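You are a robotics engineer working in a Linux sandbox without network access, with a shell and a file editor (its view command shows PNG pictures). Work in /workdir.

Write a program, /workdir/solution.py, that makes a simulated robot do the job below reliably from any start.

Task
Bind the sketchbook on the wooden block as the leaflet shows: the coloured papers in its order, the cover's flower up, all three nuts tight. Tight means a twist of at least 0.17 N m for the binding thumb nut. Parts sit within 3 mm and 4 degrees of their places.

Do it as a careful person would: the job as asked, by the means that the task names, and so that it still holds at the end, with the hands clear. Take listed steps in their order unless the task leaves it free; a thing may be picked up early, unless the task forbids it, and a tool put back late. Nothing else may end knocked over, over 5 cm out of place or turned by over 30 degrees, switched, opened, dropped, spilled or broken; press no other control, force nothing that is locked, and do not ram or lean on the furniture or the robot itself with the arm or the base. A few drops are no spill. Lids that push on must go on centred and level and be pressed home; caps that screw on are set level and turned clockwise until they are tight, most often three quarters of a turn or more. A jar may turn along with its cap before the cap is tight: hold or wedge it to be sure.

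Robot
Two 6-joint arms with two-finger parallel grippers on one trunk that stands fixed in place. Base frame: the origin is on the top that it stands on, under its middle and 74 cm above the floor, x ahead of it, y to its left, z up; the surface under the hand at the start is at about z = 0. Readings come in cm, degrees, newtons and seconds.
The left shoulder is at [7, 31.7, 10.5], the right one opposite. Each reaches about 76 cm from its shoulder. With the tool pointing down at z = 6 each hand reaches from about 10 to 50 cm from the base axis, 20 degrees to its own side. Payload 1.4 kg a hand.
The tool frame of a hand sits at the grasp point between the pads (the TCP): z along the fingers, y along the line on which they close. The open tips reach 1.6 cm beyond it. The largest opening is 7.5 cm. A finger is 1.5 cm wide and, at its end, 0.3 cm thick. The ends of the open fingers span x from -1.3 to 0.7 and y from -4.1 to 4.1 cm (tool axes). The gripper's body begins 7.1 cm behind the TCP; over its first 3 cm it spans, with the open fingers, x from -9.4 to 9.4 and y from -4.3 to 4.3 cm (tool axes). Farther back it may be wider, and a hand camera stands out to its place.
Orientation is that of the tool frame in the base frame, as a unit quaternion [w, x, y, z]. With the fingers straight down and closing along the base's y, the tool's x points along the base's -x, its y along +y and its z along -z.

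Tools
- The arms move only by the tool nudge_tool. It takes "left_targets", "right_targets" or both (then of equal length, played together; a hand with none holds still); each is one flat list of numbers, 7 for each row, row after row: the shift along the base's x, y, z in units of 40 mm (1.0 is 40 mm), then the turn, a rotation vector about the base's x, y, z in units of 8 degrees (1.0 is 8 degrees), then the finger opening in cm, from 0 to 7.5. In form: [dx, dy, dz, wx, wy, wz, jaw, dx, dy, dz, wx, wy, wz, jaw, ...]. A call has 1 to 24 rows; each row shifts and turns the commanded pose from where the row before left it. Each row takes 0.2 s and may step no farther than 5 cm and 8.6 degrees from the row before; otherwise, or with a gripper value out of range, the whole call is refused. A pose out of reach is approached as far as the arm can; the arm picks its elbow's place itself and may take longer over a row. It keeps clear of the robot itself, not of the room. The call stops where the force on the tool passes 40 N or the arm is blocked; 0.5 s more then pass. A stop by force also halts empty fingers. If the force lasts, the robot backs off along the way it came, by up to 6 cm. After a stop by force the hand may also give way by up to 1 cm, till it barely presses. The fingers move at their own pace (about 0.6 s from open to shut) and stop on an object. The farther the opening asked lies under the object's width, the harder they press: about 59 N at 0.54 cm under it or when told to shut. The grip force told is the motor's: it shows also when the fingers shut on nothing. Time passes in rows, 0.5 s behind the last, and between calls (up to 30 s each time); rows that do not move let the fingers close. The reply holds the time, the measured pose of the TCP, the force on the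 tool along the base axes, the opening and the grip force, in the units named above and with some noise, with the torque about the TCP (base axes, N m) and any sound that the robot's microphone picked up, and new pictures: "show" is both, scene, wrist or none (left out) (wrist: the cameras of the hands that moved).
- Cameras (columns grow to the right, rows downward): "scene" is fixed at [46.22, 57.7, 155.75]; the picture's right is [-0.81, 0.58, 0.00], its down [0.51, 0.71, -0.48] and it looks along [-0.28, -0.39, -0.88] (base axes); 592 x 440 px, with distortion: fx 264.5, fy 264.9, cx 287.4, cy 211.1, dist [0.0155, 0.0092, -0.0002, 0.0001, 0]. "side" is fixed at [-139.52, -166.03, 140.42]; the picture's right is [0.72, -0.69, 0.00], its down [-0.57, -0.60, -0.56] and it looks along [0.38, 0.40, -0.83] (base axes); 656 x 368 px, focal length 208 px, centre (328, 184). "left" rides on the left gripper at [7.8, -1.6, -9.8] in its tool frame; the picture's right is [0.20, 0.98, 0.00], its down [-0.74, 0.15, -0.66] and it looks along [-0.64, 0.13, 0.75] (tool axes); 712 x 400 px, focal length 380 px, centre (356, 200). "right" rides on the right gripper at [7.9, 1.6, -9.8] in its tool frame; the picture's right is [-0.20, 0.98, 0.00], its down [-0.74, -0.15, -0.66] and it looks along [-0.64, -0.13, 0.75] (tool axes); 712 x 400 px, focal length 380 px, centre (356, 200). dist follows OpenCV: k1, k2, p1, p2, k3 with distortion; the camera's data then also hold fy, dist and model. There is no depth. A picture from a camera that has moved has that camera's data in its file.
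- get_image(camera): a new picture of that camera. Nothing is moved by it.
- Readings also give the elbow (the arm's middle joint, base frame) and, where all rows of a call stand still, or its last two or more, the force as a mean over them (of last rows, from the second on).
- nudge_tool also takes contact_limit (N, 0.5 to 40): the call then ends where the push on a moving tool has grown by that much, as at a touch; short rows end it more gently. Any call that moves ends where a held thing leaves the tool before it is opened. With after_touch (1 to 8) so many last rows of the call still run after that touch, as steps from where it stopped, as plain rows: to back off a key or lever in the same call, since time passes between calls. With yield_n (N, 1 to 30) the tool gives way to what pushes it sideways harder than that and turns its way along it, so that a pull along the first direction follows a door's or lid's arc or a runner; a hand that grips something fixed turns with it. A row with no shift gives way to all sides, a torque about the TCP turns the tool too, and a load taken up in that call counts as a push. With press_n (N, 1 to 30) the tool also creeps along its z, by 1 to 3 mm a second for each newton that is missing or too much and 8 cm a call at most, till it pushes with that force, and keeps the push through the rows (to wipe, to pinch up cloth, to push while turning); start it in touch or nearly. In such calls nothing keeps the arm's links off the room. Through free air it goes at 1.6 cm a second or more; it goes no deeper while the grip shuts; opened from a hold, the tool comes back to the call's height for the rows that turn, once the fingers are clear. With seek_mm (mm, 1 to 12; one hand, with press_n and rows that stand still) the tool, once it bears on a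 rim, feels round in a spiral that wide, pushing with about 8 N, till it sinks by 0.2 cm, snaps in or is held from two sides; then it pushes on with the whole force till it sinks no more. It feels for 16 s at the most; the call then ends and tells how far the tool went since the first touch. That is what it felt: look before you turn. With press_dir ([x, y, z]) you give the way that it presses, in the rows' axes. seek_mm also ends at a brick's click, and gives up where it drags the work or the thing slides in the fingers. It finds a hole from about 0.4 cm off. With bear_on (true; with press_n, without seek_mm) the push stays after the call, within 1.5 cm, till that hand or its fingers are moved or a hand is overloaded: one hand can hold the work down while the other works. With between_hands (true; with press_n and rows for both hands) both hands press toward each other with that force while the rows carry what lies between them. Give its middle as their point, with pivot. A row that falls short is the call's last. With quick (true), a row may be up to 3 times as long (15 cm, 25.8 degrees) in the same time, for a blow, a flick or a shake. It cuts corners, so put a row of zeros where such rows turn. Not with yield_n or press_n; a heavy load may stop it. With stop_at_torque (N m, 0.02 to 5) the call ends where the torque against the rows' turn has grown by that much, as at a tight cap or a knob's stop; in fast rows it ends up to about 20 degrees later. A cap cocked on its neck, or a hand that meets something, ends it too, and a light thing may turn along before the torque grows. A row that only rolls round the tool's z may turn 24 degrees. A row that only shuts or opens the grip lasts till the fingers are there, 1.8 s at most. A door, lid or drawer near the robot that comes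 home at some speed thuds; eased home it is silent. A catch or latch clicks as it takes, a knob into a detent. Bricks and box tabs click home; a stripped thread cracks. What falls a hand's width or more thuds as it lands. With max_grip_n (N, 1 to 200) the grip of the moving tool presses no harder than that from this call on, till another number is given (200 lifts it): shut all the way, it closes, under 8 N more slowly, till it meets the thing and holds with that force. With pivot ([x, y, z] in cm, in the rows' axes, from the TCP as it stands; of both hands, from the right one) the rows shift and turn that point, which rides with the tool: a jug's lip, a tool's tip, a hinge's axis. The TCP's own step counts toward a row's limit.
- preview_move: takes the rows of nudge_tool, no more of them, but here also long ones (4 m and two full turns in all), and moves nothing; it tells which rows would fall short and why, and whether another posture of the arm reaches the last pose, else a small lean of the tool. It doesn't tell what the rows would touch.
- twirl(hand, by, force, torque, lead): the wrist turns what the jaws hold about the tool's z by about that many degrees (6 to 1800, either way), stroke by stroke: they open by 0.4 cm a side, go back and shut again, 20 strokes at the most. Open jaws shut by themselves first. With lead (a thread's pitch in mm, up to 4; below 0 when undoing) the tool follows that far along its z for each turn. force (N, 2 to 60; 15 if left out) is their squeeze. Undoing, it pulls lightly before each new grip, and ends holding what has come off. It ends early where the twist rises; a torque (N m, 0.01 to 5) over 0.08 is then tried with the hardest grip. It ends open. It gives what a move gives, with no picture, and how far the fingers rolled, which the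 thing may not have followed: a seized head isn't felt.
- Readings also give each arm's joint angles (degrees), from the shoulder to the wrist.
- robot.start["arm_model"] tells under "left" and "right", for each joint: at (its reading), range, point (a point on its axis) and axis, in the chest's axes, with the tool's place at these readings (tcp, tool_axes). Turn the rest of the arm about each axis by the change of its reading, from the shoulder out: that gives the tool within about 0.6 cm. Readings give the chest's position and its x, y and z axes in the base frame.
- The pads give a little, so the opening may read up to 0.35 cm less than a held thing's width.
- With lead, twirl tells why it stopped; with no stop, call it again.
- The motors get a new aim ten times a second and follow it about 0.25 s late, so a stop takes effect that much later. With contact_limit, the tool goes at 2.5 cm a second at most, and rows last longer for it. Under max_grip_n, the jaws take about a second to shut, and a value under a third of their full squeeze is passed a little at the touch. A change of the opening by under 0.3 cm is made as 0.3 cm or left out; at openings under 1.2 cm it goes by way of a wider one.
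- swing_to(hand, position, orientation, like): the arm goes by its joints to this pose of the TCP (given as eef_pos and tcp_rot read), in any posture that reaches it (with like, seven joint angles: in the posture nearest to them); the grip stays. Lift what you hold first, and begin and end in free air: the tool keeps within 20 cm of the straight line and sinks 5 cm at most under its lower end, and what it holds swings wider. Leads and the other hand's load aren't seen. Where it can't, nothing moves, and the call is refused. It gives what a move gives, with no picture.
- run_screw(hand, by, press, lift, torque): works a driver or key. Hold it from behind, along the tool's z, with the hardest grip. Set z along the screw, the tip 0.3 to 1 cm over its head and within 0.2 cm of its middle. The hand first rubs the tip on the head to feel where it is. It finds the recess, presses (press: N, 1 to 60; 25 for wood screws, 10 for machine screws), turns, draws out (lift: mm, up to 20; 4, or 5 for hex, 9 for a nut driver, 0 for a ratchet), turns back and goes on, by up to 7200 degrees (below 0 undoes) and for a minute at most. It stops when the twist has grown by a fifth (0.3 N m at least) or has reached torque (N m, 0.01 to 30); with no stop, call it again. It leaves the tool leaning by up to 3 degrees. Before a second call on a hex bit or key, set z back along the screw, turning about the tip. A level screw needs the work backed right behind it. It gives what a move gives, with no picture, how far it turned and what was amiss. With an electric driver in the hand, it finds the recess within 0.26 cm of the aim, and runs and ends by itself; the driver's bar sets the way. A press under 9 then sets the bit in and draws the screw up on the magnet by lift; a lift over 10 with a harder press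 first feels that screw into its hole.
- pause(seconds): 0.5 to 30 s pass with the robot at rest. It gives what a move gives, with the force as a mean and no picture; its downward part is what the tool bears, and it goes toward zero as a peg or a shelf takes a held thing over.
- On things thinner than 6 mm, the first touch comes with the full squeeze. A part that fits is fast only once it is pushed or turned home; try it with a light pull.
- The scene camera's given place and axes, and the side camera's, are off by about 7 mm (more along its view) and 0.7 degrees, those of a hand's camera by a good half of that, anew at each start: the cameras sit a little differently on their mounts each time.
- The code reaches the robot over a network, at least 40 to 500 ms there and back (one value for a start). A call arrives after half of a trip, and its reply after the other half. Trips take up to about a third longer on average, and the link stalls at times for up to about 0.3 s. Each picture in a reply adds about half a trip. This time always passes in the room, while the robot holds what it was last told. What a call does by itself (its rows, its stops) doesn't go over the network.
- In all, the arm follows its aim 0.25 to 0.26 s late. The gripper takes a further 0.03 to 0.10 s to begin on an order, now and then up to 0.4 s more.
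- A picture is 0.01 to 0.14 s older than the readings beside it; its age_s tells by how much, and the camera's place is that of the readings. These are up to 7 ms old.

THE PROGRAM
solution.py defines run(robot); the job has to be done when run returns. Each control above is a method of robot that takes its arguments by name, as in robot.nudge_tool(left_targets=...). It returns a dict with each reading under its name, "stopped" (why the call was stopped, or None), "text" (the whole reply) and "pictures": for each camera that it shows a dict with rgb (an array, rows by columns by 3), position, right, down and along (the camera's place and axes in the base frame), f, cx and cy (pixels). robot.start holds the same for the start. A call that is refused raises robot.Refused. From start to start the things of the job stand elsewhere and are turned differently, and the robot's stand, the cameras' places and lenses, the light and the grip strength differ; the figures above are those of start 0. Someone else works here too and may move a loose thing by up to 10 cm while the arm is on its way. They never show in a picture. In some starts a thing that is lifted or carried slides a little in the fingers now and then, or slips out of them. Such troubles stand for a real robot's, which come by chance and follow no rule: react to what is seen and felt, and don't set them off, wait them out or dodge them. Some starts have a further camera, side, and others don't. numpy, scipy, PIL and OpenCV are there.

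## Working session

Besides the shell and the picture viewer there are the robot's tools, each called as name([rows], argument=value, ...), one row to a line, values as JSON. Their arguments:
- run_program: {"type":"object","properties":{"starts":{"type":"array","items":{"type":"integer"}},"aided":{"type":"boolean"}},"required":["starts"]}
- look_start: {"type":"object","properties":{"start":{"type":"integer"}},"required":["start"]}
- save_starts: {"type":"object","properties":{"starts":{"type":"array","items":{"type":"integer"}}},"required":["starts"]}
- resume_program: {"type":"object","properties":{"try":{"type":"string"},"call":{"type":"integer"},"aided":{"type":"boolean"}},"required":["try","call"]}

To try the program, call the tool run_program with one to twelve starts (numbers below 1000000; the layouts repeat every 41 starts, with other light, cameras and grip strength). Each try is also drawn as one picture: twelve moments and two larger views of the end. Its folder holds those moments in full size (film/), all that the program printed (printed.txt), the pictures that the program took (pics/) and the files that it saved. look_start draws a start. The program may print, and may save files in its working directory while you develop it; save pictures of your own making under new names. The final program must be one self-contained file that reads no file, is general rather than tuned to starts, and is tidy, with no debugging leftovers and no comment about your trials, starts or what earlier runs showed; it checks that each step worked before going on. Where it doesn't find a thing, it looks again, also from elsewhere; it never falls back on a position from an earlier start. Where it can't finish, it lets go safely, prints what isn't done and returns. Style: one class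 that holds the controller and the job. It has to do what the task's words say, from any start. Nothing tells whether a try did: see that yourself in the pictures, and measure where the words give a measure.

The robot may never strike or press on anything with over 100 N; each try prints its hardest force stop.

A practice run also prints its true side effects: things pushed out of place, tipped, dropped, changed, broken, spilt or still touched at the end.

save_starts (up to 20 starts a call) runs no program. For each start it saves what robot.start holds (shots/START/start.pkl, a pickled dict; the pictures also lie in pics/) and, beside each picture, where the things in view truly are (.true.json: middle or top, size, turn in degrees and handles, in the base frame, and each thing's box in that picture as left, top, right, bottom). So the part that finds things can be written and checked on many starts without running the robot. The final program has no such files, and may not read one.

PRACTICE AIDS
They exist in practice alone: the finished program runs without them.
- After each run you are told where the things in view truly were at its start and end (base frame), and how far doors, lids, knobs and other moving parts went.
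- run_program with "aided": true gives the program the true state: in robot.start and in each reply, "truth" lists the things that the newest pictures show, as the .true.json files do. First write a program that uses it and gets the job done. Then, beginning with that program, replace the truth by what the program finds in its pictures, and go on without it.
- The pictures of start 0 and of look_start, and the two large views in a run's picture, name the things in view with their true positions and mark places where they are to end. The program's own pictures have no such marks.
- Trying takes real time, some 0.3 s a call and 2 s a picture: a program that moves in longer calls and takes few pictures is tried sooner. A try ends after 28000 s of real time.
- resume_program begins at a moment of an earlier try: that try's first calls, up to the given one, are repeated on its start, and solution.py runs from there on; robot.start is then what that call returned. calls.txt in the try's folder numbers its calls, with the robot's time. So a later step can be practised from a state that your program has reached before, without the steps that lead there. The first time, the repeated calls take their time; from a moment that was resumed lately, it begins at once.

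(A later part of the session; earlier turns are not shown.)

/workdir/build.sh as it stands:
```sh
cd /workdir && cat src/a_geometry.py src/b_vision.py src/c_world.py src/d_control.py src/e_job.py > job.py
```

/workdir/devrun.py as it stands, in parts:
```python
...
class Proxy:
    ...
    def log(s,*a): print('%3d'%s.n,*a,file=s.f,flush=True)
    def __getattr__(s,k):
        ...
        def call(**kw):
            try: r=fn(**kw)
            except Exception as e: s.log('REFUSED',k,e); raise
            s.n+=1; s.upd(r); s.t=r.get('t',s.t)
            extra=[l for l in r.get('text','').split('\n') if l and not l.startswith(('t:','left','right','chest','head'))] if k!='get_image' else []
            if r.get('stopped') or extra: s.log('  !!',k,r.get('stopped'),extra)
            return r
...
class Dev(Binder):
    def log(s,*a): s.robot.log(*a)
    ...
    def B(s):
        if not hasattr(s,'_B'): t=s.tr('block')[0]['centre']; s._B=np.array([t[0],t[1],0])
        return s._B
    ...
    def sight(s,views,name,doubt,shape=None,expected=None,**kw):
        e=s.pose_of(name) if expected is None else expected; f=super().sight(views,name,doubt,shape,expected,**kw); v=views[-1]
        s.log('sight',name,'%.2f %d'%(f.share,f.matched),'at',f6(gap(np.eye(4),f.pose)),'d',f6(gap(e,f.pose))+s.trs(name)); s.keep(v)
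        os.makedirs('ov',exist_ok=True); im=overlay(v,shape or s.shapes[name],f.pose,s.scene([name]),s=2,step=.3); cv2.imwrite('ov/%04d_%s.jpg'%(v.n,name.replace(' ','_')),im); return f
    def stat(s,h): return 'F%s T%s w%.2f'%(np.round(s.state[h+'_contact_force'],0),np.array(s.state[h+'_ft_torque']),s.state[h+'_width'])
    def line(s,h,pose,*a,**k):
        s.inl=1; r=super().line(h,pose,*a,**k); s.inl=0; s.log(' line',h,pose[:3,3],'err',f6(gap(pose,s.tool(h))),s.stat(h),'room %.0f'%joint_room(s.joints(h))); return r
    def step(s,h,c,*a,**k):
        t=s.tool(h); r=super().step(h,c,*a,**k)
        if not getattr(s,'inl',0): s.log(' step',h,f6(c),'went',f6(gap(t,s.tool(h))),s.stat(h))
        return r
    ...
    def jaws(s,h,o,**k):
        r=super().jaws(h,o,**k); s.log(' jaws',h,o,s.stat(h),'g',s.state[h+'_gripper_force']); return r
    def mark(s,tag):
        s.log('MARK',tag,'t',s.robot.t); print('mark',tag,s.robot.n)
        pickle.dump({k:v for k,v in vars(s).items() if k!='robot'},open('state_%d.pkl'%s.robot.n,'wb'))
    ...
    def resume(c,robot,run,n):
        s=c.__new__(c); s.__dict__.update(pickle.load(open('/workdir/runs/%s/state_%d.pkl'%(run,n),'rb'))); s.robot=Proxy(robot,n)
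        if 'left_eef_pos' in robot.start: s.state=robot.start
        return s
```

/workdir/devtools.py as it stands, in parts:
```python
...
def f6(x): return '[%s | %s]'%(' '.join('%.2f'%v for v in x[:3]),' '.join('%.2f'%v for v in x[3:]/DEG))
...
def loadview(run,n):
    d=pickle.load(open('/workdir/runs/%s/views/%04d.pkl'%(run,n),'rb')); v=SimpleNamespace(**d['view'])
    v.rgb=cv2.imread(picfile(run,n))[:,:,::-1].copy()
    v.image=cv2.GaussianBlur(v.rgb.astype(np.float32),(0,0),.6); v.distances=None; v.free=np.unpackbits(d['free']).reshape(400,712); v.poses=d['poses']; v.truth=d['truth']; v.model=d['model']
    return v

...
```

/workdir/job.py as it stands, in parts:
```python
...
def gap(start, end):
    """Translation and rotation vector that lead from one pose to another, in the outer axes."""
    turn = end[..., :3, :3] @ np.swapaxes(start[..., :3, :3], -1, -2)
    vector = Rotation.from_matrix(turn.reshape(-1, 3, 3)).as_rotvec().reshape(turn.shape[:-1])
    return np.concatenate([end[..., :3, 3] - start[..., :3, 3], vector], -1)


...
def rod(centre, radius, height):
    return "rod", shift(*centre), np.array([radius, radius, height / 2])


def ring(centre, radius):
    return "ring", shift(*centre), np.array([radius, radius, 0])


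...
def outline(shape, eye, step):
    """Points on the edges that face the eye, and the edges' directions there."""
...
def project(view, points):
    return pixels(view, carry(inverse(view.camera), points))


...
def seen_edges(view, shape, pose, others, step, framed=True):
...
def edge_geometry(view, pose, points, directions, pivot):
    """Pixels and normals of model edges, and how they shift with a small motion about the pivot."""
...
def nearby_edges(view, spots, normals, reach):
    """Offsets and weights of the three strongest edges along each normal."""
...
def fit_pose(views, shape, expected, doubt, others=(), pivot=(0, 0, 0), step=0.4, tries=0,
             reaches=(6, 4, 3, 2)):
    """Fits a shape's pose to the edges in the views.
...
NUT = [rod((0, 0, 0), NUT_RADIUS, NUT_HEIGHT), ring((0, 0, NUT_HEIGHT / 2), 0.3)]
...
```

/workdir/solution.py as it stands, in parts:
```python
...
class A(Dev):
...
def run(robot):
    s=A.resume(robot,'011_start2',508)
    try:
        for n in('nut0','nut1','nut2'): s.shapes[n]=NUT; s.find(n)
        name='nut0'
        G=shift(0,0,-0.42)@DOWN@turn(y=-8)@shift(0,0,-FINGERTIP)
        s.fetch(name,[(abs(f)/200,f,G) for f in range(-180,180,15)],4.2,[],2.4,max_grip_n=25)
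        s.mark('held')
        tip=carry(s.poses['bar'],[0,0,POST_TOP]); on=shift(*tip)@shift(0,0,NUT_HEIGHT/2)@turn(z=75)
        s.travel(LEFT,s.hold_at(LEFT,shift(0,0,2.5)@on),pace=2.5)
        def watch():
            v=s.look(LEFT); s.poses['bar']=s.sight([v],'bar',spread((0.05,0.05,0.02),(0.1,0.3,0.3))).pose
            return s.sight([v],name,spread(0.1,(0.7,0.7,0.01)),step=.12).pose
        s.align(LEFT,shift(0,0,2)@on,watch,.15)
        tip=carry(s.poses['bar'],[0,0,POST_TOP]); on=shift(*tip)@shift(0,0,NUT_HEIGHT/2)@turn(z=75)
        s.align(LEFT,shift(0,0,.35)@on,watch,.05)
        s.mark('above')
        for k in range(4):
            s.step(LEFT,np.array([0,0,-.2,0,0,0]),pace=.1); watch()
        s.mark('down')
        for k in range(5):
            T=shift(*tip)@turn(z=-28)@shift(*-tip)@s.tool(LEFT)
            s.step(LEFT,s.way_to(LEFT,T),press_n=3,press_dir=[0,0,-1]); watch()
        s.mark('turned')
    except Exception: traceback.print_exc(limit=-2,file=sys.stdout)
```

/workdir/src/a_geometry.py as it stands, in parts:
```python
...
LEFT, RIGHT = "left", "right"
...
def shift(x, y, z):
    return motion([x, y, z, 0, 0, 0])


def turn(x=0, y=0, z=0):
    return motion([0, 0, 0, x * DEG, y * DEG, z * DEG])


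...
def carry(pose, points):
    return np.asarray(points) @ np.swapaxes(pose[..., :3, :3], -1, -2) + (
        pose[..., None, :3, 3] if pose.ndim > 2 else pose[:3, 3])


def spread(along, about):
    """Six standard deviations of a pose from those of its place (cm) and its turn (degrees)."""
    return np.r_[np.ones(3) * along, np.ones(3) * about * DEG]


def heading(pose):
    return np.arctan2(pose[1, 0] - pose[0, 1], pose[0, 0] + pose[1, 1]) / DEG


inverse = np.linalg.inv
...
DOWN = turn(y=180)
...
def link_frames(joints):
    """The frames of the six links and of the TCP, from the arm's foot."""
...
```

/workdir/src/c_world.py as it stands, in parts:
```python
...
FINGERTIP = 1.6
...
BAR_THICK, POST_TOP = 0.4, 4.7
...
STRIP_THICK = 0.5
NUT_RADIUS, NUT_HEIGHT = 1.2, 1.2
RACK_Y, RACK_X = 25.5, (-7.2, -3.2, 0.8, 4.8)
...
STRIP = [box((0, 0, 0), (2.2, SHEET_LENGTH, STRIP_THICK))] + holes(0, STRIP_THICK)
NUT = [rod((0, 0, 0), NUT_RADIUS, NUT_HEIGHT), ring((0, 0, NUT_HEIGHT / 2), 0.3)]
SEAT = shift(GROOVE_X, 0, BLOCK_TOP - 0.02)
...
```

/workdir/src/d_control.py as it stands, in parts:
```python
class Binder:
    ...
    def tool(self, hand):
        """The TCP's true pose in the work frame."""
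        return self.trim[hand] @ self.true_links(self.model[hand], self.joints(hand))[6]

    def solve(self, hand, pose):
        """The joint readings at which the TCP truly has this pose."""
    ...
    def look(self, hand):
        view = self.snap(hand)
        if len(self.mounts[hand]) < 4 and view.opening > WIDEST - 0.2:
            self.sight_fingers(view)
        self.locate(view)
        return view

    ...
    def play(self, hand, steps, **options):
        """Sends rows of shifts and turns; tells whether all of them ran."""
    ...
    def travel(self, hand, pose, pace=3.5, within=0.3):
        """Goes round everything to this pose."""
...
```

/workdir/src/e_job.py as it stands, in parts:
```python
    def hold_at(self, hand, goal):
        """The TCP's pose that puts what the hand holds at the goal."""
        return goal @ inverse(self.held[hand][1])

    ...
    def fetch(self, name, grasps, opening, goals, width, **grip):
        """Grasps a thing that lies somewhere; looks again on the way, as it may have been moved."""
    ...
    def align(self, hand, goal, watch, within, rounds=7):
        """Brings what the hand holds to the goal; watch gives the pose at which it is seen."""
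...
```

```bash
cd /workdir && head -n 48 runs/012_start2/dev.log | grep -v "stops so far: 1, the hardest at 42 N'\]$" | cut -c1-260; grep -m2 "stops so" runs/012_start2/dev.log | cut -c1-400
```

```text
509  jaws left 4.2 F[1. 0. 1.] T[-0.01  0.04  0.02] w4.20 g 0.0
509  route left 0 vias to [  8. -14. 126.  68.  -8.  97.] 0.1s
512 locate left 0.49 332 NO [0.00 0.00 0.00 | 0.00 0.00 0.00]
512 sight nut0 0.90 45 at [-14.17 -0.30 1.42 | 0.55 0.50 -90.00] d [0.03 -0.10 -0.08 | 0.67 -0.03 -0.00] truth [-11.2 -13.    1.5] y-48 t0 [-20.8  -5.    1.5] y28 t0 [-14.2  -0.2   1.5] y-8 t0
515   !! nudge_tool stopped in row 2 (left hand): the force on the tool passed its limit at 42 N (the readings are from after the stop); the commanded pose is now the measured one ['stops so far: 1, the hardest at 42 N', 'stopped in row 2 (left hand): the forc
516  line left [-14.17   0.19   4.77] err [-1.47 0.64 0.16 | 1.95 3.31 1.17] F[-6.  2. 21.] T[-0.11 -0.29 -0.02] w4.14 room 25
517 locate left 0.35 141 NO [-0.00 -0.00 0.00 | 0.00 -0.00 -0.00]
517 sight nut0 0.50 25 at [-14.15 -0.39 1.50 | 0.01 1.35 -89.98] d [0.03 -0.09 0.08 | 0.20 0.89 0.03] truth [-24.4  -5.3   0.6] y165 t180 [-14.2  -0.3   1.5] y-13 t0
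518  step left [0.14 0.24 2.49 | 0.00 0.00 0.00] went [2.20 -0.58 1.84 | -2.89 -4.43 -1.10] F[-1. -0. -2.] T[0.04 0.03 0.04] w4.20
519  jaws left 4.2 F[ 0. -1.  0.] T[ 0.04  0.02 -0.01] w4.20 g 0.1
519  route left 0 vias to [  8. -14. 126.  68.  -8.  97.] 0.0s
521  line left [-14.2    0.79   8.11] err [0.13 0.02 0.11 | -0.05 -0.21 -0.18] F[ 1. -0.  0.] T[ 0.   -0.04  0.01] w4.20 room 20
522 locate left 0.33 223 NO [0.00 0.00 0.00 | 0.00 0.00 0.00]
522 sight nut0 0.68 43 at [-14.16 -0.32 1.38 | -0.46 0.38 -89.99] d [0.04 -0.12 -0.12 | -0.05 0.54 0.01] truth [-24.6  -5.2   0.6] y163 t180 [-14.2  -0.3   1.5] y-13 t0
525  line left [-14.13   0.21   4.72] err [-0.01 0.02 0.02 | 0.09 0.09 0.16] F[-1. -0.  0.] T[ 0.02  0.05 -0.03] w4.20 room 23
526 locate left 0.30 129 NO [-0.00 0.00 -0.00 | -0.00 -0.00 0.00]
526 sight nut0 0.38 19 at [-13.66 -0.50 1.33 | -1.07 0.05 -89.97] d [0.50 -0.18 -0.05 | -0.59 0.18 0.02] truth [-24.8  -5.2   0.6] y163 t180 [-13.8  -0.5   1.8] y-10 t32
527  step left [0.03 0.35 2.48 | 0.00 0.00 0.00] went [0.31 0.35 2.44 | -0.12 -0.38 0.35] F[-0. -1. -2.] T[ 0.02 -0.05  0.  ] w4.20
528  jaws left 4.2 F[-0. -1. -1.] T[ 0.08  0.01 -0.03] w4.20 g 0.2
528  route left 0 vias to [  8. -14. 126.  68.  -8.  97.] 0.0s
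530 locate left 0.29 205 NO [0.00 0.00 0.00 | 0.00 0.00 0.00]
530 sight nut0 0.71 45 at [-14.22 -0.23 1.51 | 0.45 -0.11 -89.99] d [-0.02 -0.03 0.01 | 0.21 -0.36 0.01] truth [-24.9  -5.2   0.6] y162 t180 [-14.2  -0.3   1.5] y-12 t0
534  line left [-14.24   0.28   4.85] err [0.09 -0.02 0.01 | 0.08 -0.06 0.06] F[2. 0. 0.] T[0. 0. 0.] w4.20 room 23
535 locate left 0.30 133 NO [-0.00 0.00 0.00 | -0.00 0.00 -0.00]
535 sight nut0 0.46 29 at [-13.23 -0.89 1.64 | 0.07 -0.16 -89.99] d [1.00 -0.65 0.14 | -0.27 0.22 -0.00] truth [-25.   -5.1   0.6] y161 t180 [-13.9  -0.4   1.8] y-11 t30
536  step left [-0.02 0.34 2.48 | 0.00 0.00 0.00] went [0.01 0.29 2.35 | -0.12 -0.23 0.18] F[-0. -1. -1.] T[-0.01 -0.02  0.03] w4.20
537  jaws left 4.2 F[ 0. -0. -0.] T[-0.01 -0.03  0.04] w4.20 g 0.0
537  route left 0 vias to [  8. -14. 126.  68.  -8.  97.] 0.0s
539 locate left 0.29 204 NO [0.00 0.00 0.00 | 0.00 0.00 0.00]
539 sight nut0 0.76 48 at [-14.28 -0.23 1.48 | 0.18 -0.42 -90.01] d [-0.08 -0.03 -0.02 | -0.15 -0.38 -0.01] truth [-25.1  -5.1   0.6] y161 t180 [-14.3  -0.3   1.5] y-11 t0
515   !! nudge_tool stopped in row 2 (left hand): the force on the tool passed its limit at 42 N (the readings are from after the stop); the commanded pose is now the measured one ['stops so far: 1, the hardest at 42 N', 'stopped in row 2 (left hand): the force on the tool passed its limit at 42 N (the readings are from after the stop); the commanded pose is now the measured one']
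516   !! nudge_tool None ['stops so far: 1, the hardest at 42 N']
```

View /workdir/runs/012_start2/film.png

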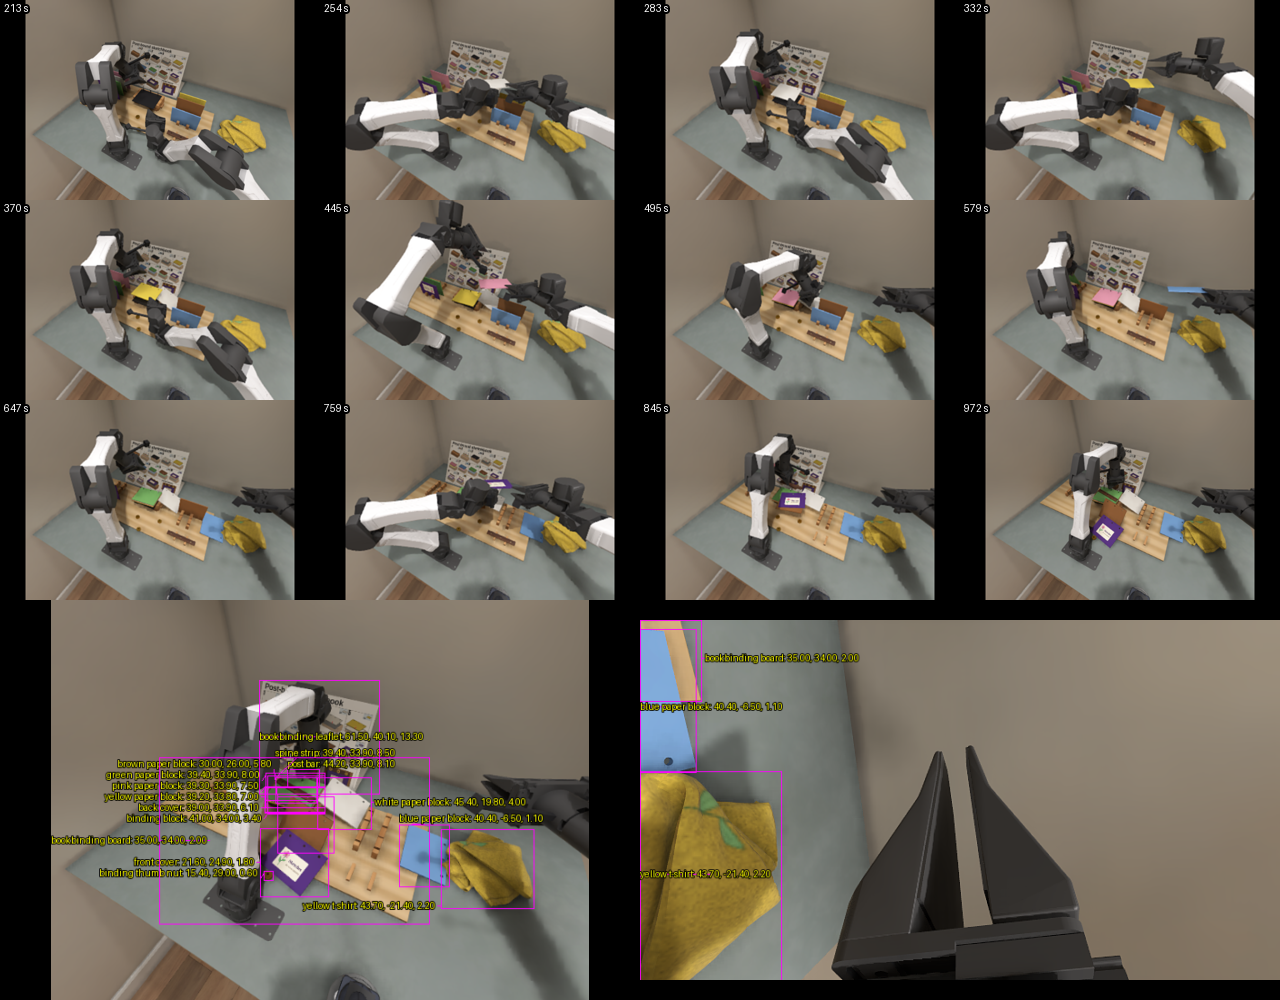

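```bash
cd /workdir && sed -i "s/A.resume(robot,'011_start2',508)/A.resume(robot,'009_start2',70)/" solution.py && python - <<'E'
s=open('/workdir/devrun.py').read()
s=s.replace("('t:','left','right','chest','head')","('t:','left','right','chest','head','stops so far')")
open('/workdir/devrun.py','w').write(s)
s=open('/workdir/solution.py').read()
s=s.replace("        s.mark('turned')\n","""        s.mark('turned')
        s.jaws(LEFT,3.4); watch()
""")
open('/workdir/solution.py','w').write(s)
E
```

```text
(no output)
```

resume_program(try="009_start2", call=70, aided=true)

```text
start 2: the program ran to its end; ended at 189 s after 55 calls; force stops 0; side effects: none; picture: runs/013_start2/film.png
truly, at the start (base frame, cm): post bar middle [22.2, 66.4, 3.5], turned -132.0 degrees; back cover middle [37.8, 8.5, 6.8], turned 90.0 degrees; white paper block middle [41.8, 59.5, 6.8], turned 90.0 degrees; yellow paper block middle [45.8, 8.5, 6.8], turned 90.0 degrees; pink paper block middle [45.8, 59.5, 6.8], turned 90.0 degrees; blue paper block middle [33.8, 8.5, 6.8], turned 90.0 degrees; green paper block middle [37.8, 59.5, 6.8], turned 90.0 degrees; brown paper block middle [41.8, 8.5, 6.8], turned 90.0 degrees; front cover middle [33.8, 59.5, 6.8], turned 90.0 degrees; spine strip middle [25.5, 7.0, 2.2], turned -90.0 degrees; binding thumb nut middle [29.8, 21.0, 1.5], turned -48.0 degrees; binding thumb nut middle [20.2, 29.0, 1.5], turned 28.0 degrees; binding thumb nut middle [26.8, 33.8, 1.5], turned -8.0 degrees; yellow t-shirt middle [43.7, -21.0, 2.2], its own corners (two of the hem, then the upper outer ends) [[38.7, -23.3, 0.3], [44.1, -20.4, 0.2], [46.9, -27.2, 0.1], [39.3, -9.5, 0.1]], the middle of its top edge [48.2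, -17.5, 0.2], 22% lying open; bookbinding board middle [35.0, 34.0, 2.0], turned -90.0 degrees; binding block middle [41.0, 34.0, 3.4], turned -90.0 degrees
truly, at the end (base frame, cm): post bar middle [43.8, 34.0, 8.0], turned 90.0 degrees; back cover middle [37.8, 8.5, 6.8], turned 90.0 degrees; white paper block middle [41.8, 59.5, 6.8], turned 90.0 degrees; yellow paper block middle [45.8, 8.5, 6.8], turned 90.0 degrees; blue paper block middle [33.8, 8.5, 6.8], turned 90.0 degrees; green paper block middle [37.8, 59.5, 6.8], turned 90.0 degrees; brown paper block middle [41.8, 8.5, 6.8], turned 90.0 degrees; front cover middle [33.8, 59.5, 6.8], turned 90.0 degrees; spine strip middle [25.5, 7.0, 2.2], turned -90.0 degrees; binding thumb nut middle [29.8, 21.0, 1.5], turned -48.0 degrees; binding thumb nut middle [20.2, 29.0, 1.5], turned 28.0 degrees; binding thumb nut middle [43.8, 34.0, 10.8], turned -85.0 degrees; binding block middle [41.0, 34.0, 3.4], turned -90.0 degrees; bookbinding board middle [35.0, 34.0, 2.0], turned -90.0 degrees; bookbinding leaflet middle [61.5, 40.1, 13.3], turned -90.0 degrees; yellow t-shirt middle [43.7, -21.0, 2.2], its own corners (two of the hem, then the upper outer ends) [[38.7, -23.3, 0.3], [44.1, -20.4, 0.2], [46.9, -27.2, 0.1], [39.3, -9.5, 0.1]], the middle of its top edge [48.2, -17.5, 0.2], 22% lying open
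mark held 84
mark above 105
mark down 113
mark turned 123
```

```bash
cd /workdir; R=$(ls -d runs/* | tail -1); echo $R; cut -c1-230 $R/dev.log | grep -v "sight bar" | sed -E 's/\[-11.2[^y]*y-48 t0//; s/\[-20.8[^y]*y28 t0//' | tail -75
```

```text
runs/013_start2
 71  route left 0 vias to [ 10. -14. 126.  59.  -1.   9.] 0.0s
 73 locate left 0.83 395  [0.10 -0.05 -0.00 | 0.12 0.22 -0.05]
 73 sight nut0 0.84 42 at [-14.08 -0.19 1.26 | -0.01 1.41 -0.01] d [0.12 0.01 -0.24 | -0.01 1.41 -0.01] truth   [-14.2  -0.2   1.5] y-8 t0
 77  line left [-14.53  -0.19   4.62] err [0.02 0.01 -0.02 | -0.07 0.18 0.16] F[ 1. -1. -1.] T[-0.02 -0.03  0.04] w4.18 room 37
 78 locate left 0.80 187  [-0.01 -0.01 -0.05 | -0.08 -0.12 -0.01]
 78 sight nut0 0.94 45 at [-14.01 -0.18 1.22 | -0.31 3.33 -0.02] d [0.07 0.01 -0.04 | -0.29 1.91 -0.01] truth   [-14.2  -0.2   1.5] y-8 t0
 82  line left [-14.16  -0.17   2.39] err [-0.19 0.02 0.07 | 0.14 0.51 0.14] F[ 0. -1.  8.] T[0.15 0.09 0.03] w4.18 room 41
 83  jaws left 0 F[ 1. -0.  8.] T[0.01 0.13 0.03] w2.29 g 22.1
 84  step left [0.00 0.00 4.00 | 0.00 0.00 0.00] went [0.67 0.05 3.69 | -0.23 -1.33 0.12] F[ 1.  0. -1.] T[ 0.   -0.04 -0.03] w2.27
 84 MARK held t 143.7
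 84  route left 1 vias to [  9.  24.  69.  83.   7. -67.] 0.0s
 86 locate left 0.87 446  [0.04 0.06 0.08 | -0.15 0.08 0.24]
 86 sight nut0 0.61 40 at [2.42 -0.31 13.85 | -0.17 -0.62 75.23] d [-0.26 -0.17 -0.03 | 0.54 0.08 0.01] truth   [ 2.4 -0.5 14. ] y55 t5
 87  step left [0.29 0.33 -0.64 | -0.19 0.56 -0.23] went [0.29 0.27 -0.66 | -0.18 0.74 0.13] F[-3. -1. -2.] T[ 0.01 -0.01  0.06] w2.16
 88 locate left 0.87 424  [-0.02 -0.21 -0.05 | 0.06 0.05 -0.27]
 88 sight nut0 0.64 42 at [2.67 -0.19 13.24 | 0.14 0.43 75.12] d [-0.04 0.05 0.10 | -0.23 0.14 0.00] truth   [ 2.7 -0.3 13.4] y55 t5
 89  step left [0.02 0.13 -0.01 | 0.11 -0.28 -0.08] went [0.04 0.15 -0.02 | 0.04 -0.24 -0.17] F[-4. -1. -2.] T[ 0.   -0.03 -0.02] w2.16
 90 locate left 0.91 449  [-0.01 -0.01 0.01 | 0.00 -0.03 -0.02]
 90 sight nut0 0.61 40 at [2.75 -0.10 13.25 | -0.04 -0.02 74.92] d [0.04 -0.06 0.02 | 0.08 -0.16 0.00] truth   [ 2.8 -0.2 13.3] y54 t5
 91 locate left 0.91 448  [-0.00 0.00 0.00 | 0.00 0.01 0.01]
 91 sight nut0 0.63 41 at [2.76 -0.07 13.23 | -0.00 -0.17 74.93] d [0.02 0.03 -0.02 | 0.11 -0.10 0.00] truth   [ 2.8 -0.2 13.3] y54 t5
 92  step left [-0.05 0.05 -1.65 | -0.09 0.13 0.07] went [-0.18 0.02 -1.84 | -0.03 0.40 0.02] F[ 5.  1. -0.] T[-0.05  0.02  0.01] w2.16
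 93 locate left 0.87 384  [0.04 0.03 -0.01 | -0.04 0.11 0.03]
 93 sight nut0 0.75 50 at [2.55 0.02 11.26 | 0.88 0.20 74.97] d [-0.03 0.05 -0.11 | 0.51 0.26 -0.00] truth   [ 2.5 -0.2 11.4] y54 t4
 94  step left [0.12 -0.04 0.32 | -0.53 -0.66 0.00] went [0.22 -0.01 0.40 | -0.10 -0.80 0.03] F[ 3. -0.  2.] T[0.01 0.   0.  ] w2.16
 95 locate left 0.89 397  [-0.00 -0.03 -0.02 | 0.07 -0.05 -0.03]
 95 sight nut0 0.65 43 at [2.77 -0.01 11.69 | 0.22 -0.27 74.98] d [-0.03 -0.00 0.04 | -0.19 0.12 0.00] truth   [ 2.8 -0.2 11.8] y54 t5
 96  step left [-0.06 -0.01 -0.08 | -0.21 0.05 0.01] went [-0.07 0.09 -0.12 | -0.32 0.18 0.26] F[2. 0. 0.] T[0.01 0.03 0.03] w2.16
 97 locate left 0.89 387  [-0.02 0.01 -0.01 | 0.01 0.02 0.01]
 97 sight nut0 0.62 41 at [2.72 0.06 11.56 | 0.23 -0.21 75.25] d [0.04 -0.03 0.00 | 0.28 -0.15 -0.00] truth   [ 2.7 -0.1 11.7] y55 t4
 98  step left [-0.02 -0.06 0.01 | -0.19 0.02 -0.18] went [-0.02 -0.03 0.00 | -0.17 0.03 -0.23] F[-1.  0. -1.] T[0.01 0.   0.  ] w2.16
 99 locate left 0.90 386  [0.02 -0.01 0.00 | 0.03 -0.05 0.01]
 99 sight nut0 0.58 37 at [2.72 0.03 11.56 | 0.06 -0.08 75.03] d [-0.01 0.01 -0.01 | -0.05 0.01 -0.00] truth   [ 2.7 -0.1 11.7] y54 t4
100  step left [-0.02 -0.05 0.00 | -0.07 0.02 -0.02] went [0.01 -0.06 0.02 | 0.01 0.00 -0.09] F[4. 0. 0.] T[ 0.04  0.03 -0.01] w2.16
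101 locate left 0.89 386  [-0.02 0.03 -0.01 | -0.00 0.04 0.03]
101 sight nut0 0.55 36 at [2.65 0.02 11.53 | 0.24 0.05 74.96] d [-0.05 0.02 -0.05 | 0.06 0.16 0.00] truth   [ 2.6 -0.1 11.7] y54 t4
102  step left [0.03 -0.04 0.03 | -0.11 -0.12 0.02] went [-0.05 -0.00 -0.02 | -0.00 -0.00 0.00] F[ 3.  0. -0.] T[ 0.02  0.01 -0.01] w2.16
103 locate left 0.89 388  [0.00 0.01 0.01 | -0.01 -0.01 0.01]
103 sight nut0 0.64 42 at [2.62 0.04 11.53 | 0.25 -0.16 74.97] d [0.02 0.01 0.01 | 0.13 -0.14 -0.00] truth   [ 2.6 -0.1 11.7] y54 t4
104  step left [0.05 -0.05 0.03 | -0.19 -0.02 0.02] went [0.16 -0.04 0.13 | -0.62 -0.34 0.15] F[-2. -2. -1.] T[0.01 0.   0.03] w2.16
105 locate left 0.92 391  [-0.01 -0.06 0.00 | 0.03 -0.06 -0.06]
105 sight nut0 0.59 39 at [2.81 -0.07 11.68 | -0.38 -0.13 75.07] d [0.00 0.01 0.01 | 0.11 0.06 0.00] truth   [ 2.8 -0.3 11.9] y55 t4
105 MARK above t 164.6
106  step left [0.00 0.00 -0.20 | 0.00 0.00 0.00] went [-0.11 -0.04 -0.18 | -0.05 0.25 0.01] F[-2. -1. -1.] T[0.02 0.04 0.  ] w2.16
107 locate left 0.89 384  [0.01 0.03 -0.00 | 0.00 0.05 0.03]
107 sight nut0 0.62 41 at [2.68 -0.16 11.56 | -0.51 0.52 75.10] d [-0.01 -0.07 0.06 | -0.42 0.12 -0.00] truth   [ 2.7 -0.2 11.7] y55 t4
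108  step left [0.00 0.00 -0.20 | 0.00 0.00 0.00] went [0.08 0.04 -0.18 | -0.02 -0.16 -0.01] F[ 1. -0.  0.] T[0.01 0.03 0.  ] w2.16
109 locate left 0.90 387  [-0.01 -0.02 0.05 | -0.01 -0.04 -0.01]
109 sight nut0 0.67 44 at [2.76 -0.07 11.36 | -0.32 0.19 75.08] d [-0.01 -0.01 -0.01 | -0.06 0.17 -0.00] truth   [ 2.7 -0.2 11.5] y55 t4
110  step left [0.00 0.00 -0.20 | 0.00 0.00 0.00] went [-0.13 -0.06 -0.31 | 0.04 0.32 -0.06] F[ 2. -0.  1.] T[0.02 0.03 0.  ] w2.16
111 locate left 0.91 397  [0.01 0.05 -0.04 | -0.00 0.06 0.05]
111 sight nut0 0.61 40 at [2.65 -0.09 11.01 | -0.18 0.21 75.07] d [0.02 -0.02 -0.00 | -0.01 -0.11 0.00] truth   [ 2.6 -0.2 11.2] y55 t3
112  step left [0.00 0.00 -0.20 | 0.00 0.00 0.00] went [0.07 0.07 -0.20 | 0.07 -0.09 0.07] F[2. 1. 1.] T[-0.08  0.02  0.01] w2.18
113 locate left 0.84 355  [0.01 0.07 -0.01 | 0.03 -0.01 0.09]
113 sight nut0 0.70 47 at [2.69 0.16 10.70 | -1.01 1.15 75.22] d [-0.00 0.09 -0.10 | -1.25 0.21 0.00] truth   [ 2.7 -0.1 11. ] y54 t1
113 MARK down t 172.9
114  step left [-0.06 -0.09 -0.03 | 0.99 0.08 -27.99] went [-0.04 -0.05 -0.20 | 0.03 -0.39 -27.53] F[-1.  0.  2.] T[0.11 0.04 0.03] w2.16
115 locate left 0.68 568 NO [-0.03 0.02 -0.01 | -0.02 -0.14 -0.10]
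115 sight nut0 0.68 45 at [2.88 0.14 10.46 | -1.38 1.44 47.58] d [0.11 0.09 -0.14 | -1.60 1.15 -0.01] truth   [ 2.6 -0.1 10.8] y27 t1
116  step left [-0.09 -0.06 -0.02 | 0.91 0.08 -27.99] went [-0.01 0.02 -0.03 | 0.17 0.00 -28.07] F[-3. -1.  2.] T[0.18 0.03 0.03] w2.16
117 locate left 0.73 477  [-0.12 -0.06 0.10 | 0.04 -0.17 0.19]
117 sight nut0 0.79 53 at [2.92 0.01 10.55 | -0.85 0.53 19.70] d [0.19 -0.00 -0.15 | -0.77 0.85 -0.01] truth   [ 2.6 -0.1 10.8] y-1 t1
118  step left [-0.09 0.02 -0.01 | 0.83 0.04 -27.99] went [0.03 0.02 -0.04 | 0.40 0.13 -28.22] F[ 2. -0. 10.] T[0.16 0.03 0.07] w2.16
119 locate left 0.83 319  [0.05 -0.15 -0.04 | 0.33 -0.01 0.13]
119 sight nut0 0.77 51 at [3.03 -0.17 10.46 | 0.58 1.29 -8.39] d [0.16 -0.08 -0.16 | 0.31 1.58 0.01] truth   [ 2.6  0.  10.8] y-30 t1
120  step left [-0.11 0.01 0.01 | 0.82 -0.15 -27.98] went [0.02 -0.01 0.04 | 0.13 0.38 -28.10] F[3. 0. 6.] T[0.1  0.04 0.07] w2.16
121 locate left 0.74 409  [0.01 0.05 -0.07 | -0.02 -0.02 -0.04]
121 sight nut0 0.80 53 at [3.04 -0.36 10.40 | 0.77 1.76 -36.55] d [0.13 -0.21 -0.19 | 0.92 1.57 0.01] truth   [ 2.7  0.  10.8] y-58 t0
122  step left [-0.09 0.02 0.02 | 0.82 -0.15 -27.97] went [-0.04 0.04 -0.02 | -0.08 0.07 -28.13] F[-4. -0.  1.] T[ 0.11 -0.01  0.04] w2.18
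123 locate left 0.67 567 NO [0.08 0.11 -0.02 | -0.28 0.13 -0.23]
123 sight nut0 0.69 46 at [2.87 -0.47 10.46 | 1.49 1.80 -64.91] d [-0.01 -0.30 -0.13 | 2.23 0.77 0.00] truth   [ 2.7  0.  10.8] y-86 t0
123 MARK turned t 185.9
124  jaws left 3.4 F[0. 0. 1.] T[ 0.02 -0.02  0.03] w3.37 g 0.0
125 locate left 0.66 501 NO [0.00 -0.00 0.00 | -0.00 -0.00 0.00]
125 sight nut0 0.63 74 at [2.85 -0.29 10.60 | 0.23 0.19 -65.12] d [-0.02 -0.07 0.04 | 0.43 -0.02 -0.00] truth   [ 2.8  0.  10.8] y-85 t0
```

```bash
cd /workdir && cat > g7.py <<'E'
from devtools import *
ims=[]
for n,c in((73,(-14.2,-.2,1.5)),(78,(-14.2,-.2,1.5)),(88,(2.7,-.3,13.4)),(99,(2.7,-.1,11.7)),(113,(2.7,-.1,11.0)),(125,(2.8,0,10.8))):
    v=loadview('013_start2',n); P=shift(*c); u=project(v,np.array(c)).astype(int); S=5; r=48
    crop=cv2.resize(v.rgb[u[1]-r:u[1]+r,u[0]-r:u[0]+r,::-1],None,fx=S,fy=S,interpolation=cv2.INTER_CUBIC); crop=(255*(crop/255.)**.75).astype(np.uint8)
    pts,_=outline(NUT,v.camera[:3,3]-c,.15)
    for p in project(v,pts+c): cv2.circle(crop,tuple(((p+.5-(u-r))*S).astype(int).tolist()),1,(255,0,0),-1)
    ims.append(crop)
cv2.imwrite('m.png',np.vstack([np.hstack(ims[:3]),np.hstack(ims[3:])]))
E
python g7.py; python - <<'E'
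import pickle
d=pickle.load(open('/workdir/runs/013_start2/views/0125.pkl','rb')); print([t for t in d['truth'] if 'nut' in t['name']])
E
```

```text
[{'name': 'binding thumb nut', 'centre': [29.8, 21.0, 1.5], 'size': [2.4, 2.4, 1.2], 'yaw': -48.0, 'tilt': 0, 'foot_top_z': [0.9, 2.1]}, {'name': 'binding thumb nut', 'centre': [20.2, 29.0, 1.5], 'size': [2.4, 2.4, 1.2], 'yaw': 28.0, 'tilt': 0, 'foot_top_z': [0.9, 2.1]}, {'name': 'binding thumb nut', 'centre': [43.8, 34.0, 10.8], 'size': [2.4, 2.4, 1.2], 'yaw': -85.0, 'tilt': 0, 'foot_top_z': [10.2, 11.4]}]
```

View /workdir/m.png

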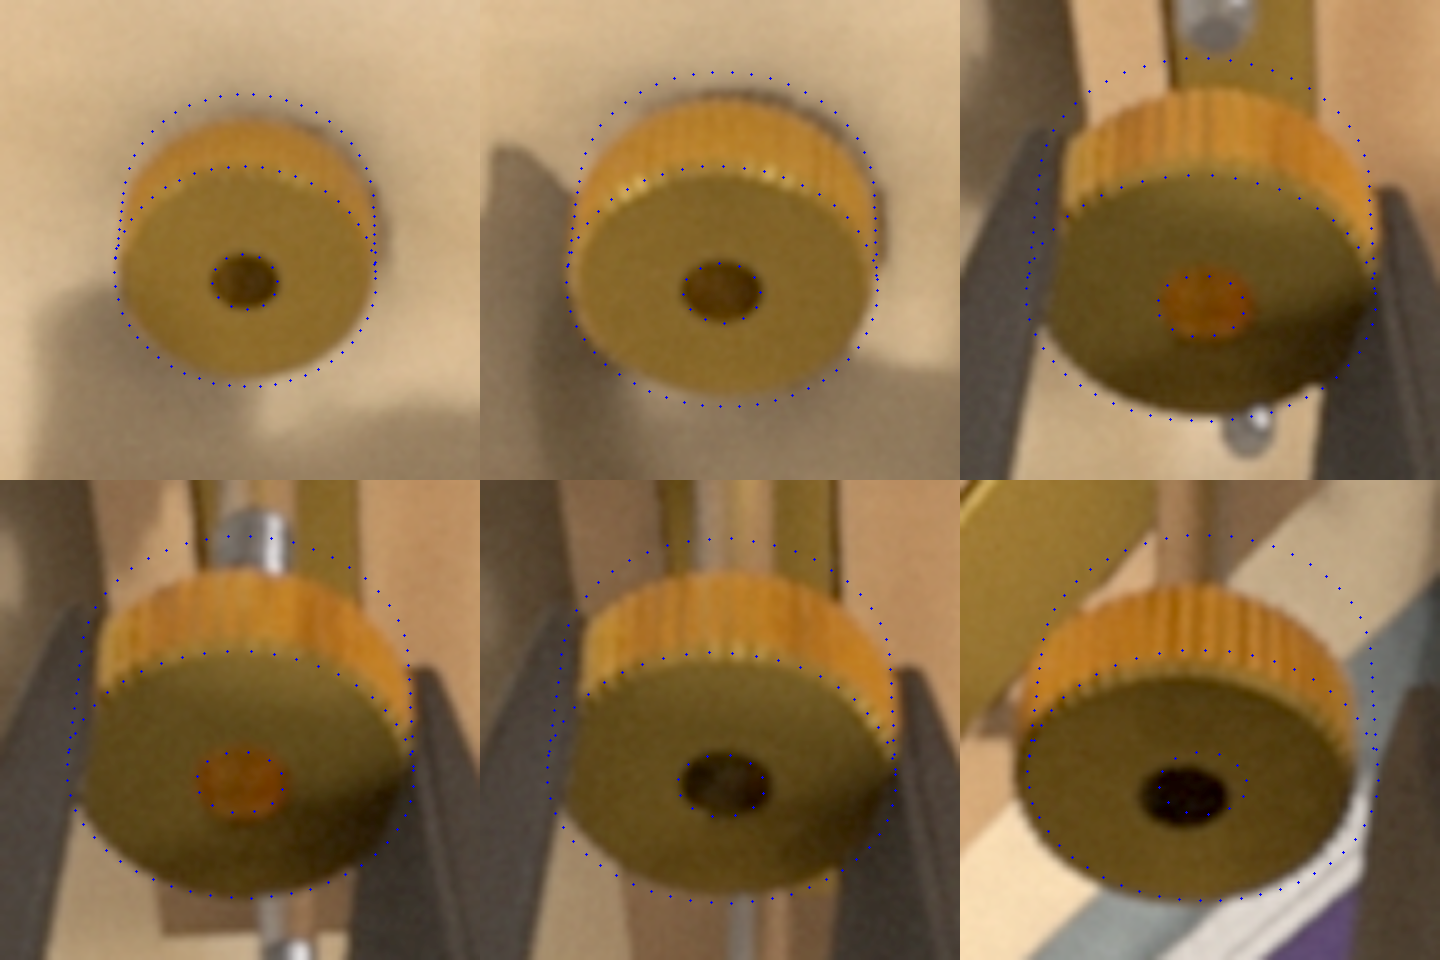

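```bash
cd /workdir && cat > g8.py <<'E'
from devtools import *
import itertools
vs=[loadview('013_start2',n) for n in (73,78,88,99,111,113,117,121,125)]
tr=[(-14.2,-.2,1.5),(-14.2,-.2,1.5),(2.7,-.3,13.4),(2.7,-.1,11.7),(2.6,-.2,11.2),(2.7,-.1,11),(2.6,-.1,10.8),(2.7,0,10.8),(2.8,0,10.8)]
def shp(r,t,b,r2=None): return [rod((0,0,(t+b)/2),r,t-b),ring((0,0,.6),.3)]
res=[]
for r,t,b in itertools.product((1.12,1.15,1.18),(.5,.55,.6),(-.35,-.3,-.25,-.2)):
    S=shp(r,t,b); e=[];sh=[];cost=[]
    for v,c in zip(vs,tr):
        f=fit_pose([v],S,shift(*c),spread(.15,(2,2,.01)),step=.1); e.append(gap(shift(*c),f.pose)); sh.append(f.share)
        P,D=seen_edges(v,S,f.pose,[],.1); u,n,_=edge_geometry(v,f.pose,P,D,np.zeros(3)); o,w=nearby_edges(v,u,n,2); cost.append((w*np.exp(-o**2/.5)).max(1).mean())
    e=np.array(e); res.append((np.mean(cost),r,t,b,np.mean(sh),e))
res.sort(key=lambda r:-r[0])
for r in res[:8]: print(np.round(r[:5],3),'z',r[5][:,2].round(2),'xy rms',np.sqrt((r[5][:,:2]**2).mean()).round(3))
for e in res[0][5]: print(f6(e))
E
python g8.py
```

```text
[ 0.76  1.12  0.6  -0.3   0.92] z [0.14 0.01 0.05 0.12 0.11 0.1  0.24 0.02 0.11] xy rms 0.092
[ 0.76  1.12  0.6  -0.25  0.93] z [0.22 0.11 0.16 0.25 0.22 0.23 0.36 0.15 0.27] xy rms 0.16
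[ 0.76  1.15  0.6  -0.25  0.94] z [-0.01  0.06  0.02  0.1   0.07  0.09  0.24  0.01  0.11] xy rms 0.09
[ 0.75  1.15  0.6  -0.3   0.92] z [-0.09 -0.08 -0.1  -0.02 -0.05 -0.05  0.1  -0.13 -0.  ] xy rms 0.083
[ 0.74  1.18  0.5  -0.25  0.9 ] z [-0.11  0.02  0.    0.08  0.04  0.02  0.17 -0.04  0.05] xy rms 0.077
[ 0.74  1.15  0.5  -0.25  0.9 ] z [0.15 0.31 0.14 0.22 0.19 0.16 0.3  0.1  0.23] xy rms 0.122
[ 0.73  1.18  0.6  -0.25  0.94] z [-0.25 -0.12 -0.11 -0.03 -0.07 -0.04  0.12 -0.11 -0.06] xy rms 0.089
[ 0.73  1.12  0.6  -0.35  0.91] z [ 0.05 -0.08 -0.06  0.02 -0.01 -0.03  0.11 -0.11 -0.  ] xy rms 0.085
[-0.11 -0.03 0.14 | -1.96 0.41 -0.00]
[-0.04 0.03 0.01 | 1.02 1.12 -0.00]
[-0.04 -0.06 0.05 | 2.94 -0.52 0.00]
[-0.01 -0.10 0.12 | 2.96 -0.53 -0.00]
[0.04 -0.16 0.11 | 1.98 -0.90 -0.00]
[-0.04 -0.11 0.10 | -0.17 -0.43 -0.00]
[-0.11 -0.13 0.24 | -1.25 -0.34 -0.00]
[-0.02 -0.19 0.02 | 0.64 0.59 -0.00]
[-0.10 -0.09 0.11 | 0.94 1.14 0.00]
```

```bash
cd /workdir && python - <<'E'
def sub(f,a,b):
    s=open(f).read(); assert a in s,(f,a); open(f,'w').write(s.replace(a,b))
sub('src/c_world.py','NUT = [rod((0, 0, 0), NUT_RADIUS, NUT_HEIGHT), ring((0, 0, NUT_HEIGHT / 2), 0.3)]','NUT = [rod((0, 0, 0.16), NUT_RADIUS, 0.88), ring((0, 0, NUT_HEIGHT / 2), 0.3)]')
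sub('src/c_world.py','NUT_RADIUS, NUT_HEIGHT = 1.2, 1.2','NUT_RADIUS, NUT_HEIGHT = 1.15, 1.2')
E
sh build.sh; cat > solution.py <<'E'
import sys; sys.path.insert(0,'/workdir')
from devrun import *
class A(Dev):
    def find(s,name):
        s.poses[name]=shift(*(np.array({'nut0':[26.8,33.8,1.5],'nut1':[29.8,21,1.5],'nut2':[20.2,29,1.5]}[name])-s.B()))
    def arc(s,tip,by,**k):
        T=s.tool(LEFT); n=int(abs(by)/7.5)+1
        P=np.array([link_frames(s.solve(LEFT,shift(*tip)@turn(z=by*i/n)@shift(*-tip)@T))[6] for i in range(n+1)])
        r=s.play(LEFT,list(gap(P[:-1],P[1:])),**k); s.log('arc',by,'went',f6(gap(T,s.tool(LEFT))),'at',s.tool(LEFT)[:3,3],s.stat(LEFT),s.state['left_gripper_force']); return r
def run(robot):
    s=A.resume(robot,'009_start2',70)
    try:
        for n in('nut0','nut1','nut2'): s.shapes[n]=NUT; s.find(n)
        name='nut0'
        G=shift(0,0,-0.3)@DOWN@turn(y=-8)@shift(0,0,-FINGERTIP)
        s.fetch(name,[(abs(f)/200,f,G) for f in range(-180,180,15)],4.2,[],2.4,max_grip_n=25)
        s.mark('held')
        tip=carry(s.poses['bar'],[0,0,POST_TOP]); on=shift(*tip)@shift(0,0,NUT_HEIGHT/2)@turn(z=75)
        s.travel(LEFT,s.hold_at(LEFT,shift(0,0,1.5)@on),pace=2.5)
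        def watch():
            v=s.look(LEFT); s.poses['bar']=s.sight([v],'bar',spread((0.05,0.05,0.02),(0.1,0.3,0.3))).pose
            return s.sight([v],name,spread(0.08,(0.7,0.7,0.01)),step=.12).pose
        s.align(LEFT,shift(0,0,.4)@on,watch,.08,rounds=3)
        s.mark('above')
        s.step(LEFT,np.array([0,0,-.8,0,0,0]),pace=.1); watch()
        s.mark('down')
        T0=s.tool(LEFT)
        for k in range(9):
            if not s.arc(tip,-150,stop_at_torque=.12,**(dict(press_n=2,press_dir=[0,0,-1]) if k==0 else {})): break
            s.jaws(LEFT,3.4); watch(); s.arc(tip,150); s.line(LEFT,T0,within=.1,corrections=1); s.jaws(LEFT,0)
        else: return
        s.state=s.robot.pause(seconds=.6); s.log(s.stat(LEFT)); watch()
        s.jaws(LEFT,3.4); s.line(LEFT,shift(*tip)@turn(z=75-heading(s.tool(LEFT)@inverse(G)))@shift(*-tip)@s.tool(LEFT)); s.jaws(LEFT,0,max_grip_n=200);watch()
        for k in range(25):
            s.arc(tip,-4)
            if k%4==3: watch()
        s.jaws(LEFT,3.4); watch()
    except Exception: traceback.print_exc(limit=-2,file=sys.stdout)
E
sed -i 's/^            s.jaws(LEFT,3.4); watch(); s.arc(tip,150); s.line(LEFT,T0,within=.1,corrections=1); s.jaws(LEFT,0)/            s.let_go(LEFT,3.4) if LEFT in s.held else s.jaws(LEFT,3.4); watch(); s.arc(tip,150); s.line(LEFT,T0,within=.1,corrections=1); s.jaws(LEFT,0)/' solution.py
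```

```text
(no output)
```

resume_program(try="009_start2", call=70, aided=true)

```text
start 2: the program ran to its end; ended at 305 s after 84 calls; force stops 0; side effects: binding nut is still touched; picture: runs/014_start2/film.png
truly, at the start (base frame, cm): post bar middle [22.2, 66.4, 3.5], turned -132.0 degrees; back cover middle [37.8, 8.5, 6.8], turned 90.0 degrees; white paper block middle [41.8, 59.5, 6.8], turned 90.0 degrees; yellow paper block middle [45.8, 8.5, 6.8], turned 90.0 degrees; pink paper block middle [45.8, 59.5, 6.8], turned 90.0 degrees; blue paper block middle [33.8, 8.5, 6.8], turned 90.0 degrees; green paper block middle [37.8, 59.5, 6.8], turned 90.0 degrees; brown paper block middle [41.8, 8.5, 6.8], turned 90.0 degrees; front cover middle [33.8, 59.5, 6.8], turned 90.0 degrees; spine strip middle [25.5, 7.0, 2.2], turned -90.0 degrees; binding thumb nut middle [29.8, 21.0, 1.5], turned -48.0 degrees; binding thumb nut middle [20.2, 29.0, 1.5], turned 28.0 degrees; binding thumb nut middle [26.8, 33.8, 1.5], turned -8.0 degrees; yellow t-shirt middle [43.7, -21.0, 2.2], its own corners (two of the hem, then the upper outer ends) [[38.7, -23.3, 0.3], [44.1, -20.4, 0.2], [46.9, -27.2, 0.1], [39.3, -9.5, 0.1]], the middle of its top edge [48.2, -17.5, 0.2], 22% lying open; bookbinding board middle [35.0, 34.0, 2.0], turned -90.0 degrees; binding block middle [41.0, 34.0, 3.4], turned -90.0 degrees
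truly, at the end (base frame, cm): post bar middle [43.7, 33.9, 8.0], turned 90.0 degrees; back cover middle [37.8, 8.5, 6.8], turned 90.0 degrees; yellow paper block middle [45.8, 8.5, 6.8], turned 90.0 degrees; blue paper block middle [33.8, 8.5, 6.8], turned 90.0 degrees; green paper block middle [37.8, 59.5, 6.8], turned 90.0 degrees; brown paper block middle [41.8, 8.5, 6.8], turned 90.0 degrees; front cover middle [33.8, 59.5, 6.8], turned 90.0 degrees; spine strip middle [25.5, 7.0, 2.2], turned -90.0 degrees; binding thumb nut middle [29.8, 21.0, 1.5], turned -48.0 degrees; binding thumb nut middle [20.2, 29.0, 1.5], turned 28.0 degrees; binding thumb nut middle [43.7, 33.9, 10.5], turned 161.0 degrees; binding block middle [41.0, 34.0, 3.4], turned -90.0 degrees; bookbinding board middle [35.0, 34.0, 2.0], turned -90.0 degrees; bookbinding leaflet middle [61.5, 40.1, 13.3], turned -90.0 degrees; yellow t-shirt middle [43.7, -21.0, 2.2], its own corners (two of the hem, then the upper outer ends) [[38.7, -23.3, 0.3], [44.1, -20.4, 0.2], [46.9, -27.2, 0.1], [39.3, -9.5, 0.1]], the middle of its top edge [48.2, -17.5, 0.2], 22% lying open
mark held 83
mark above 91
mark down 93
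```

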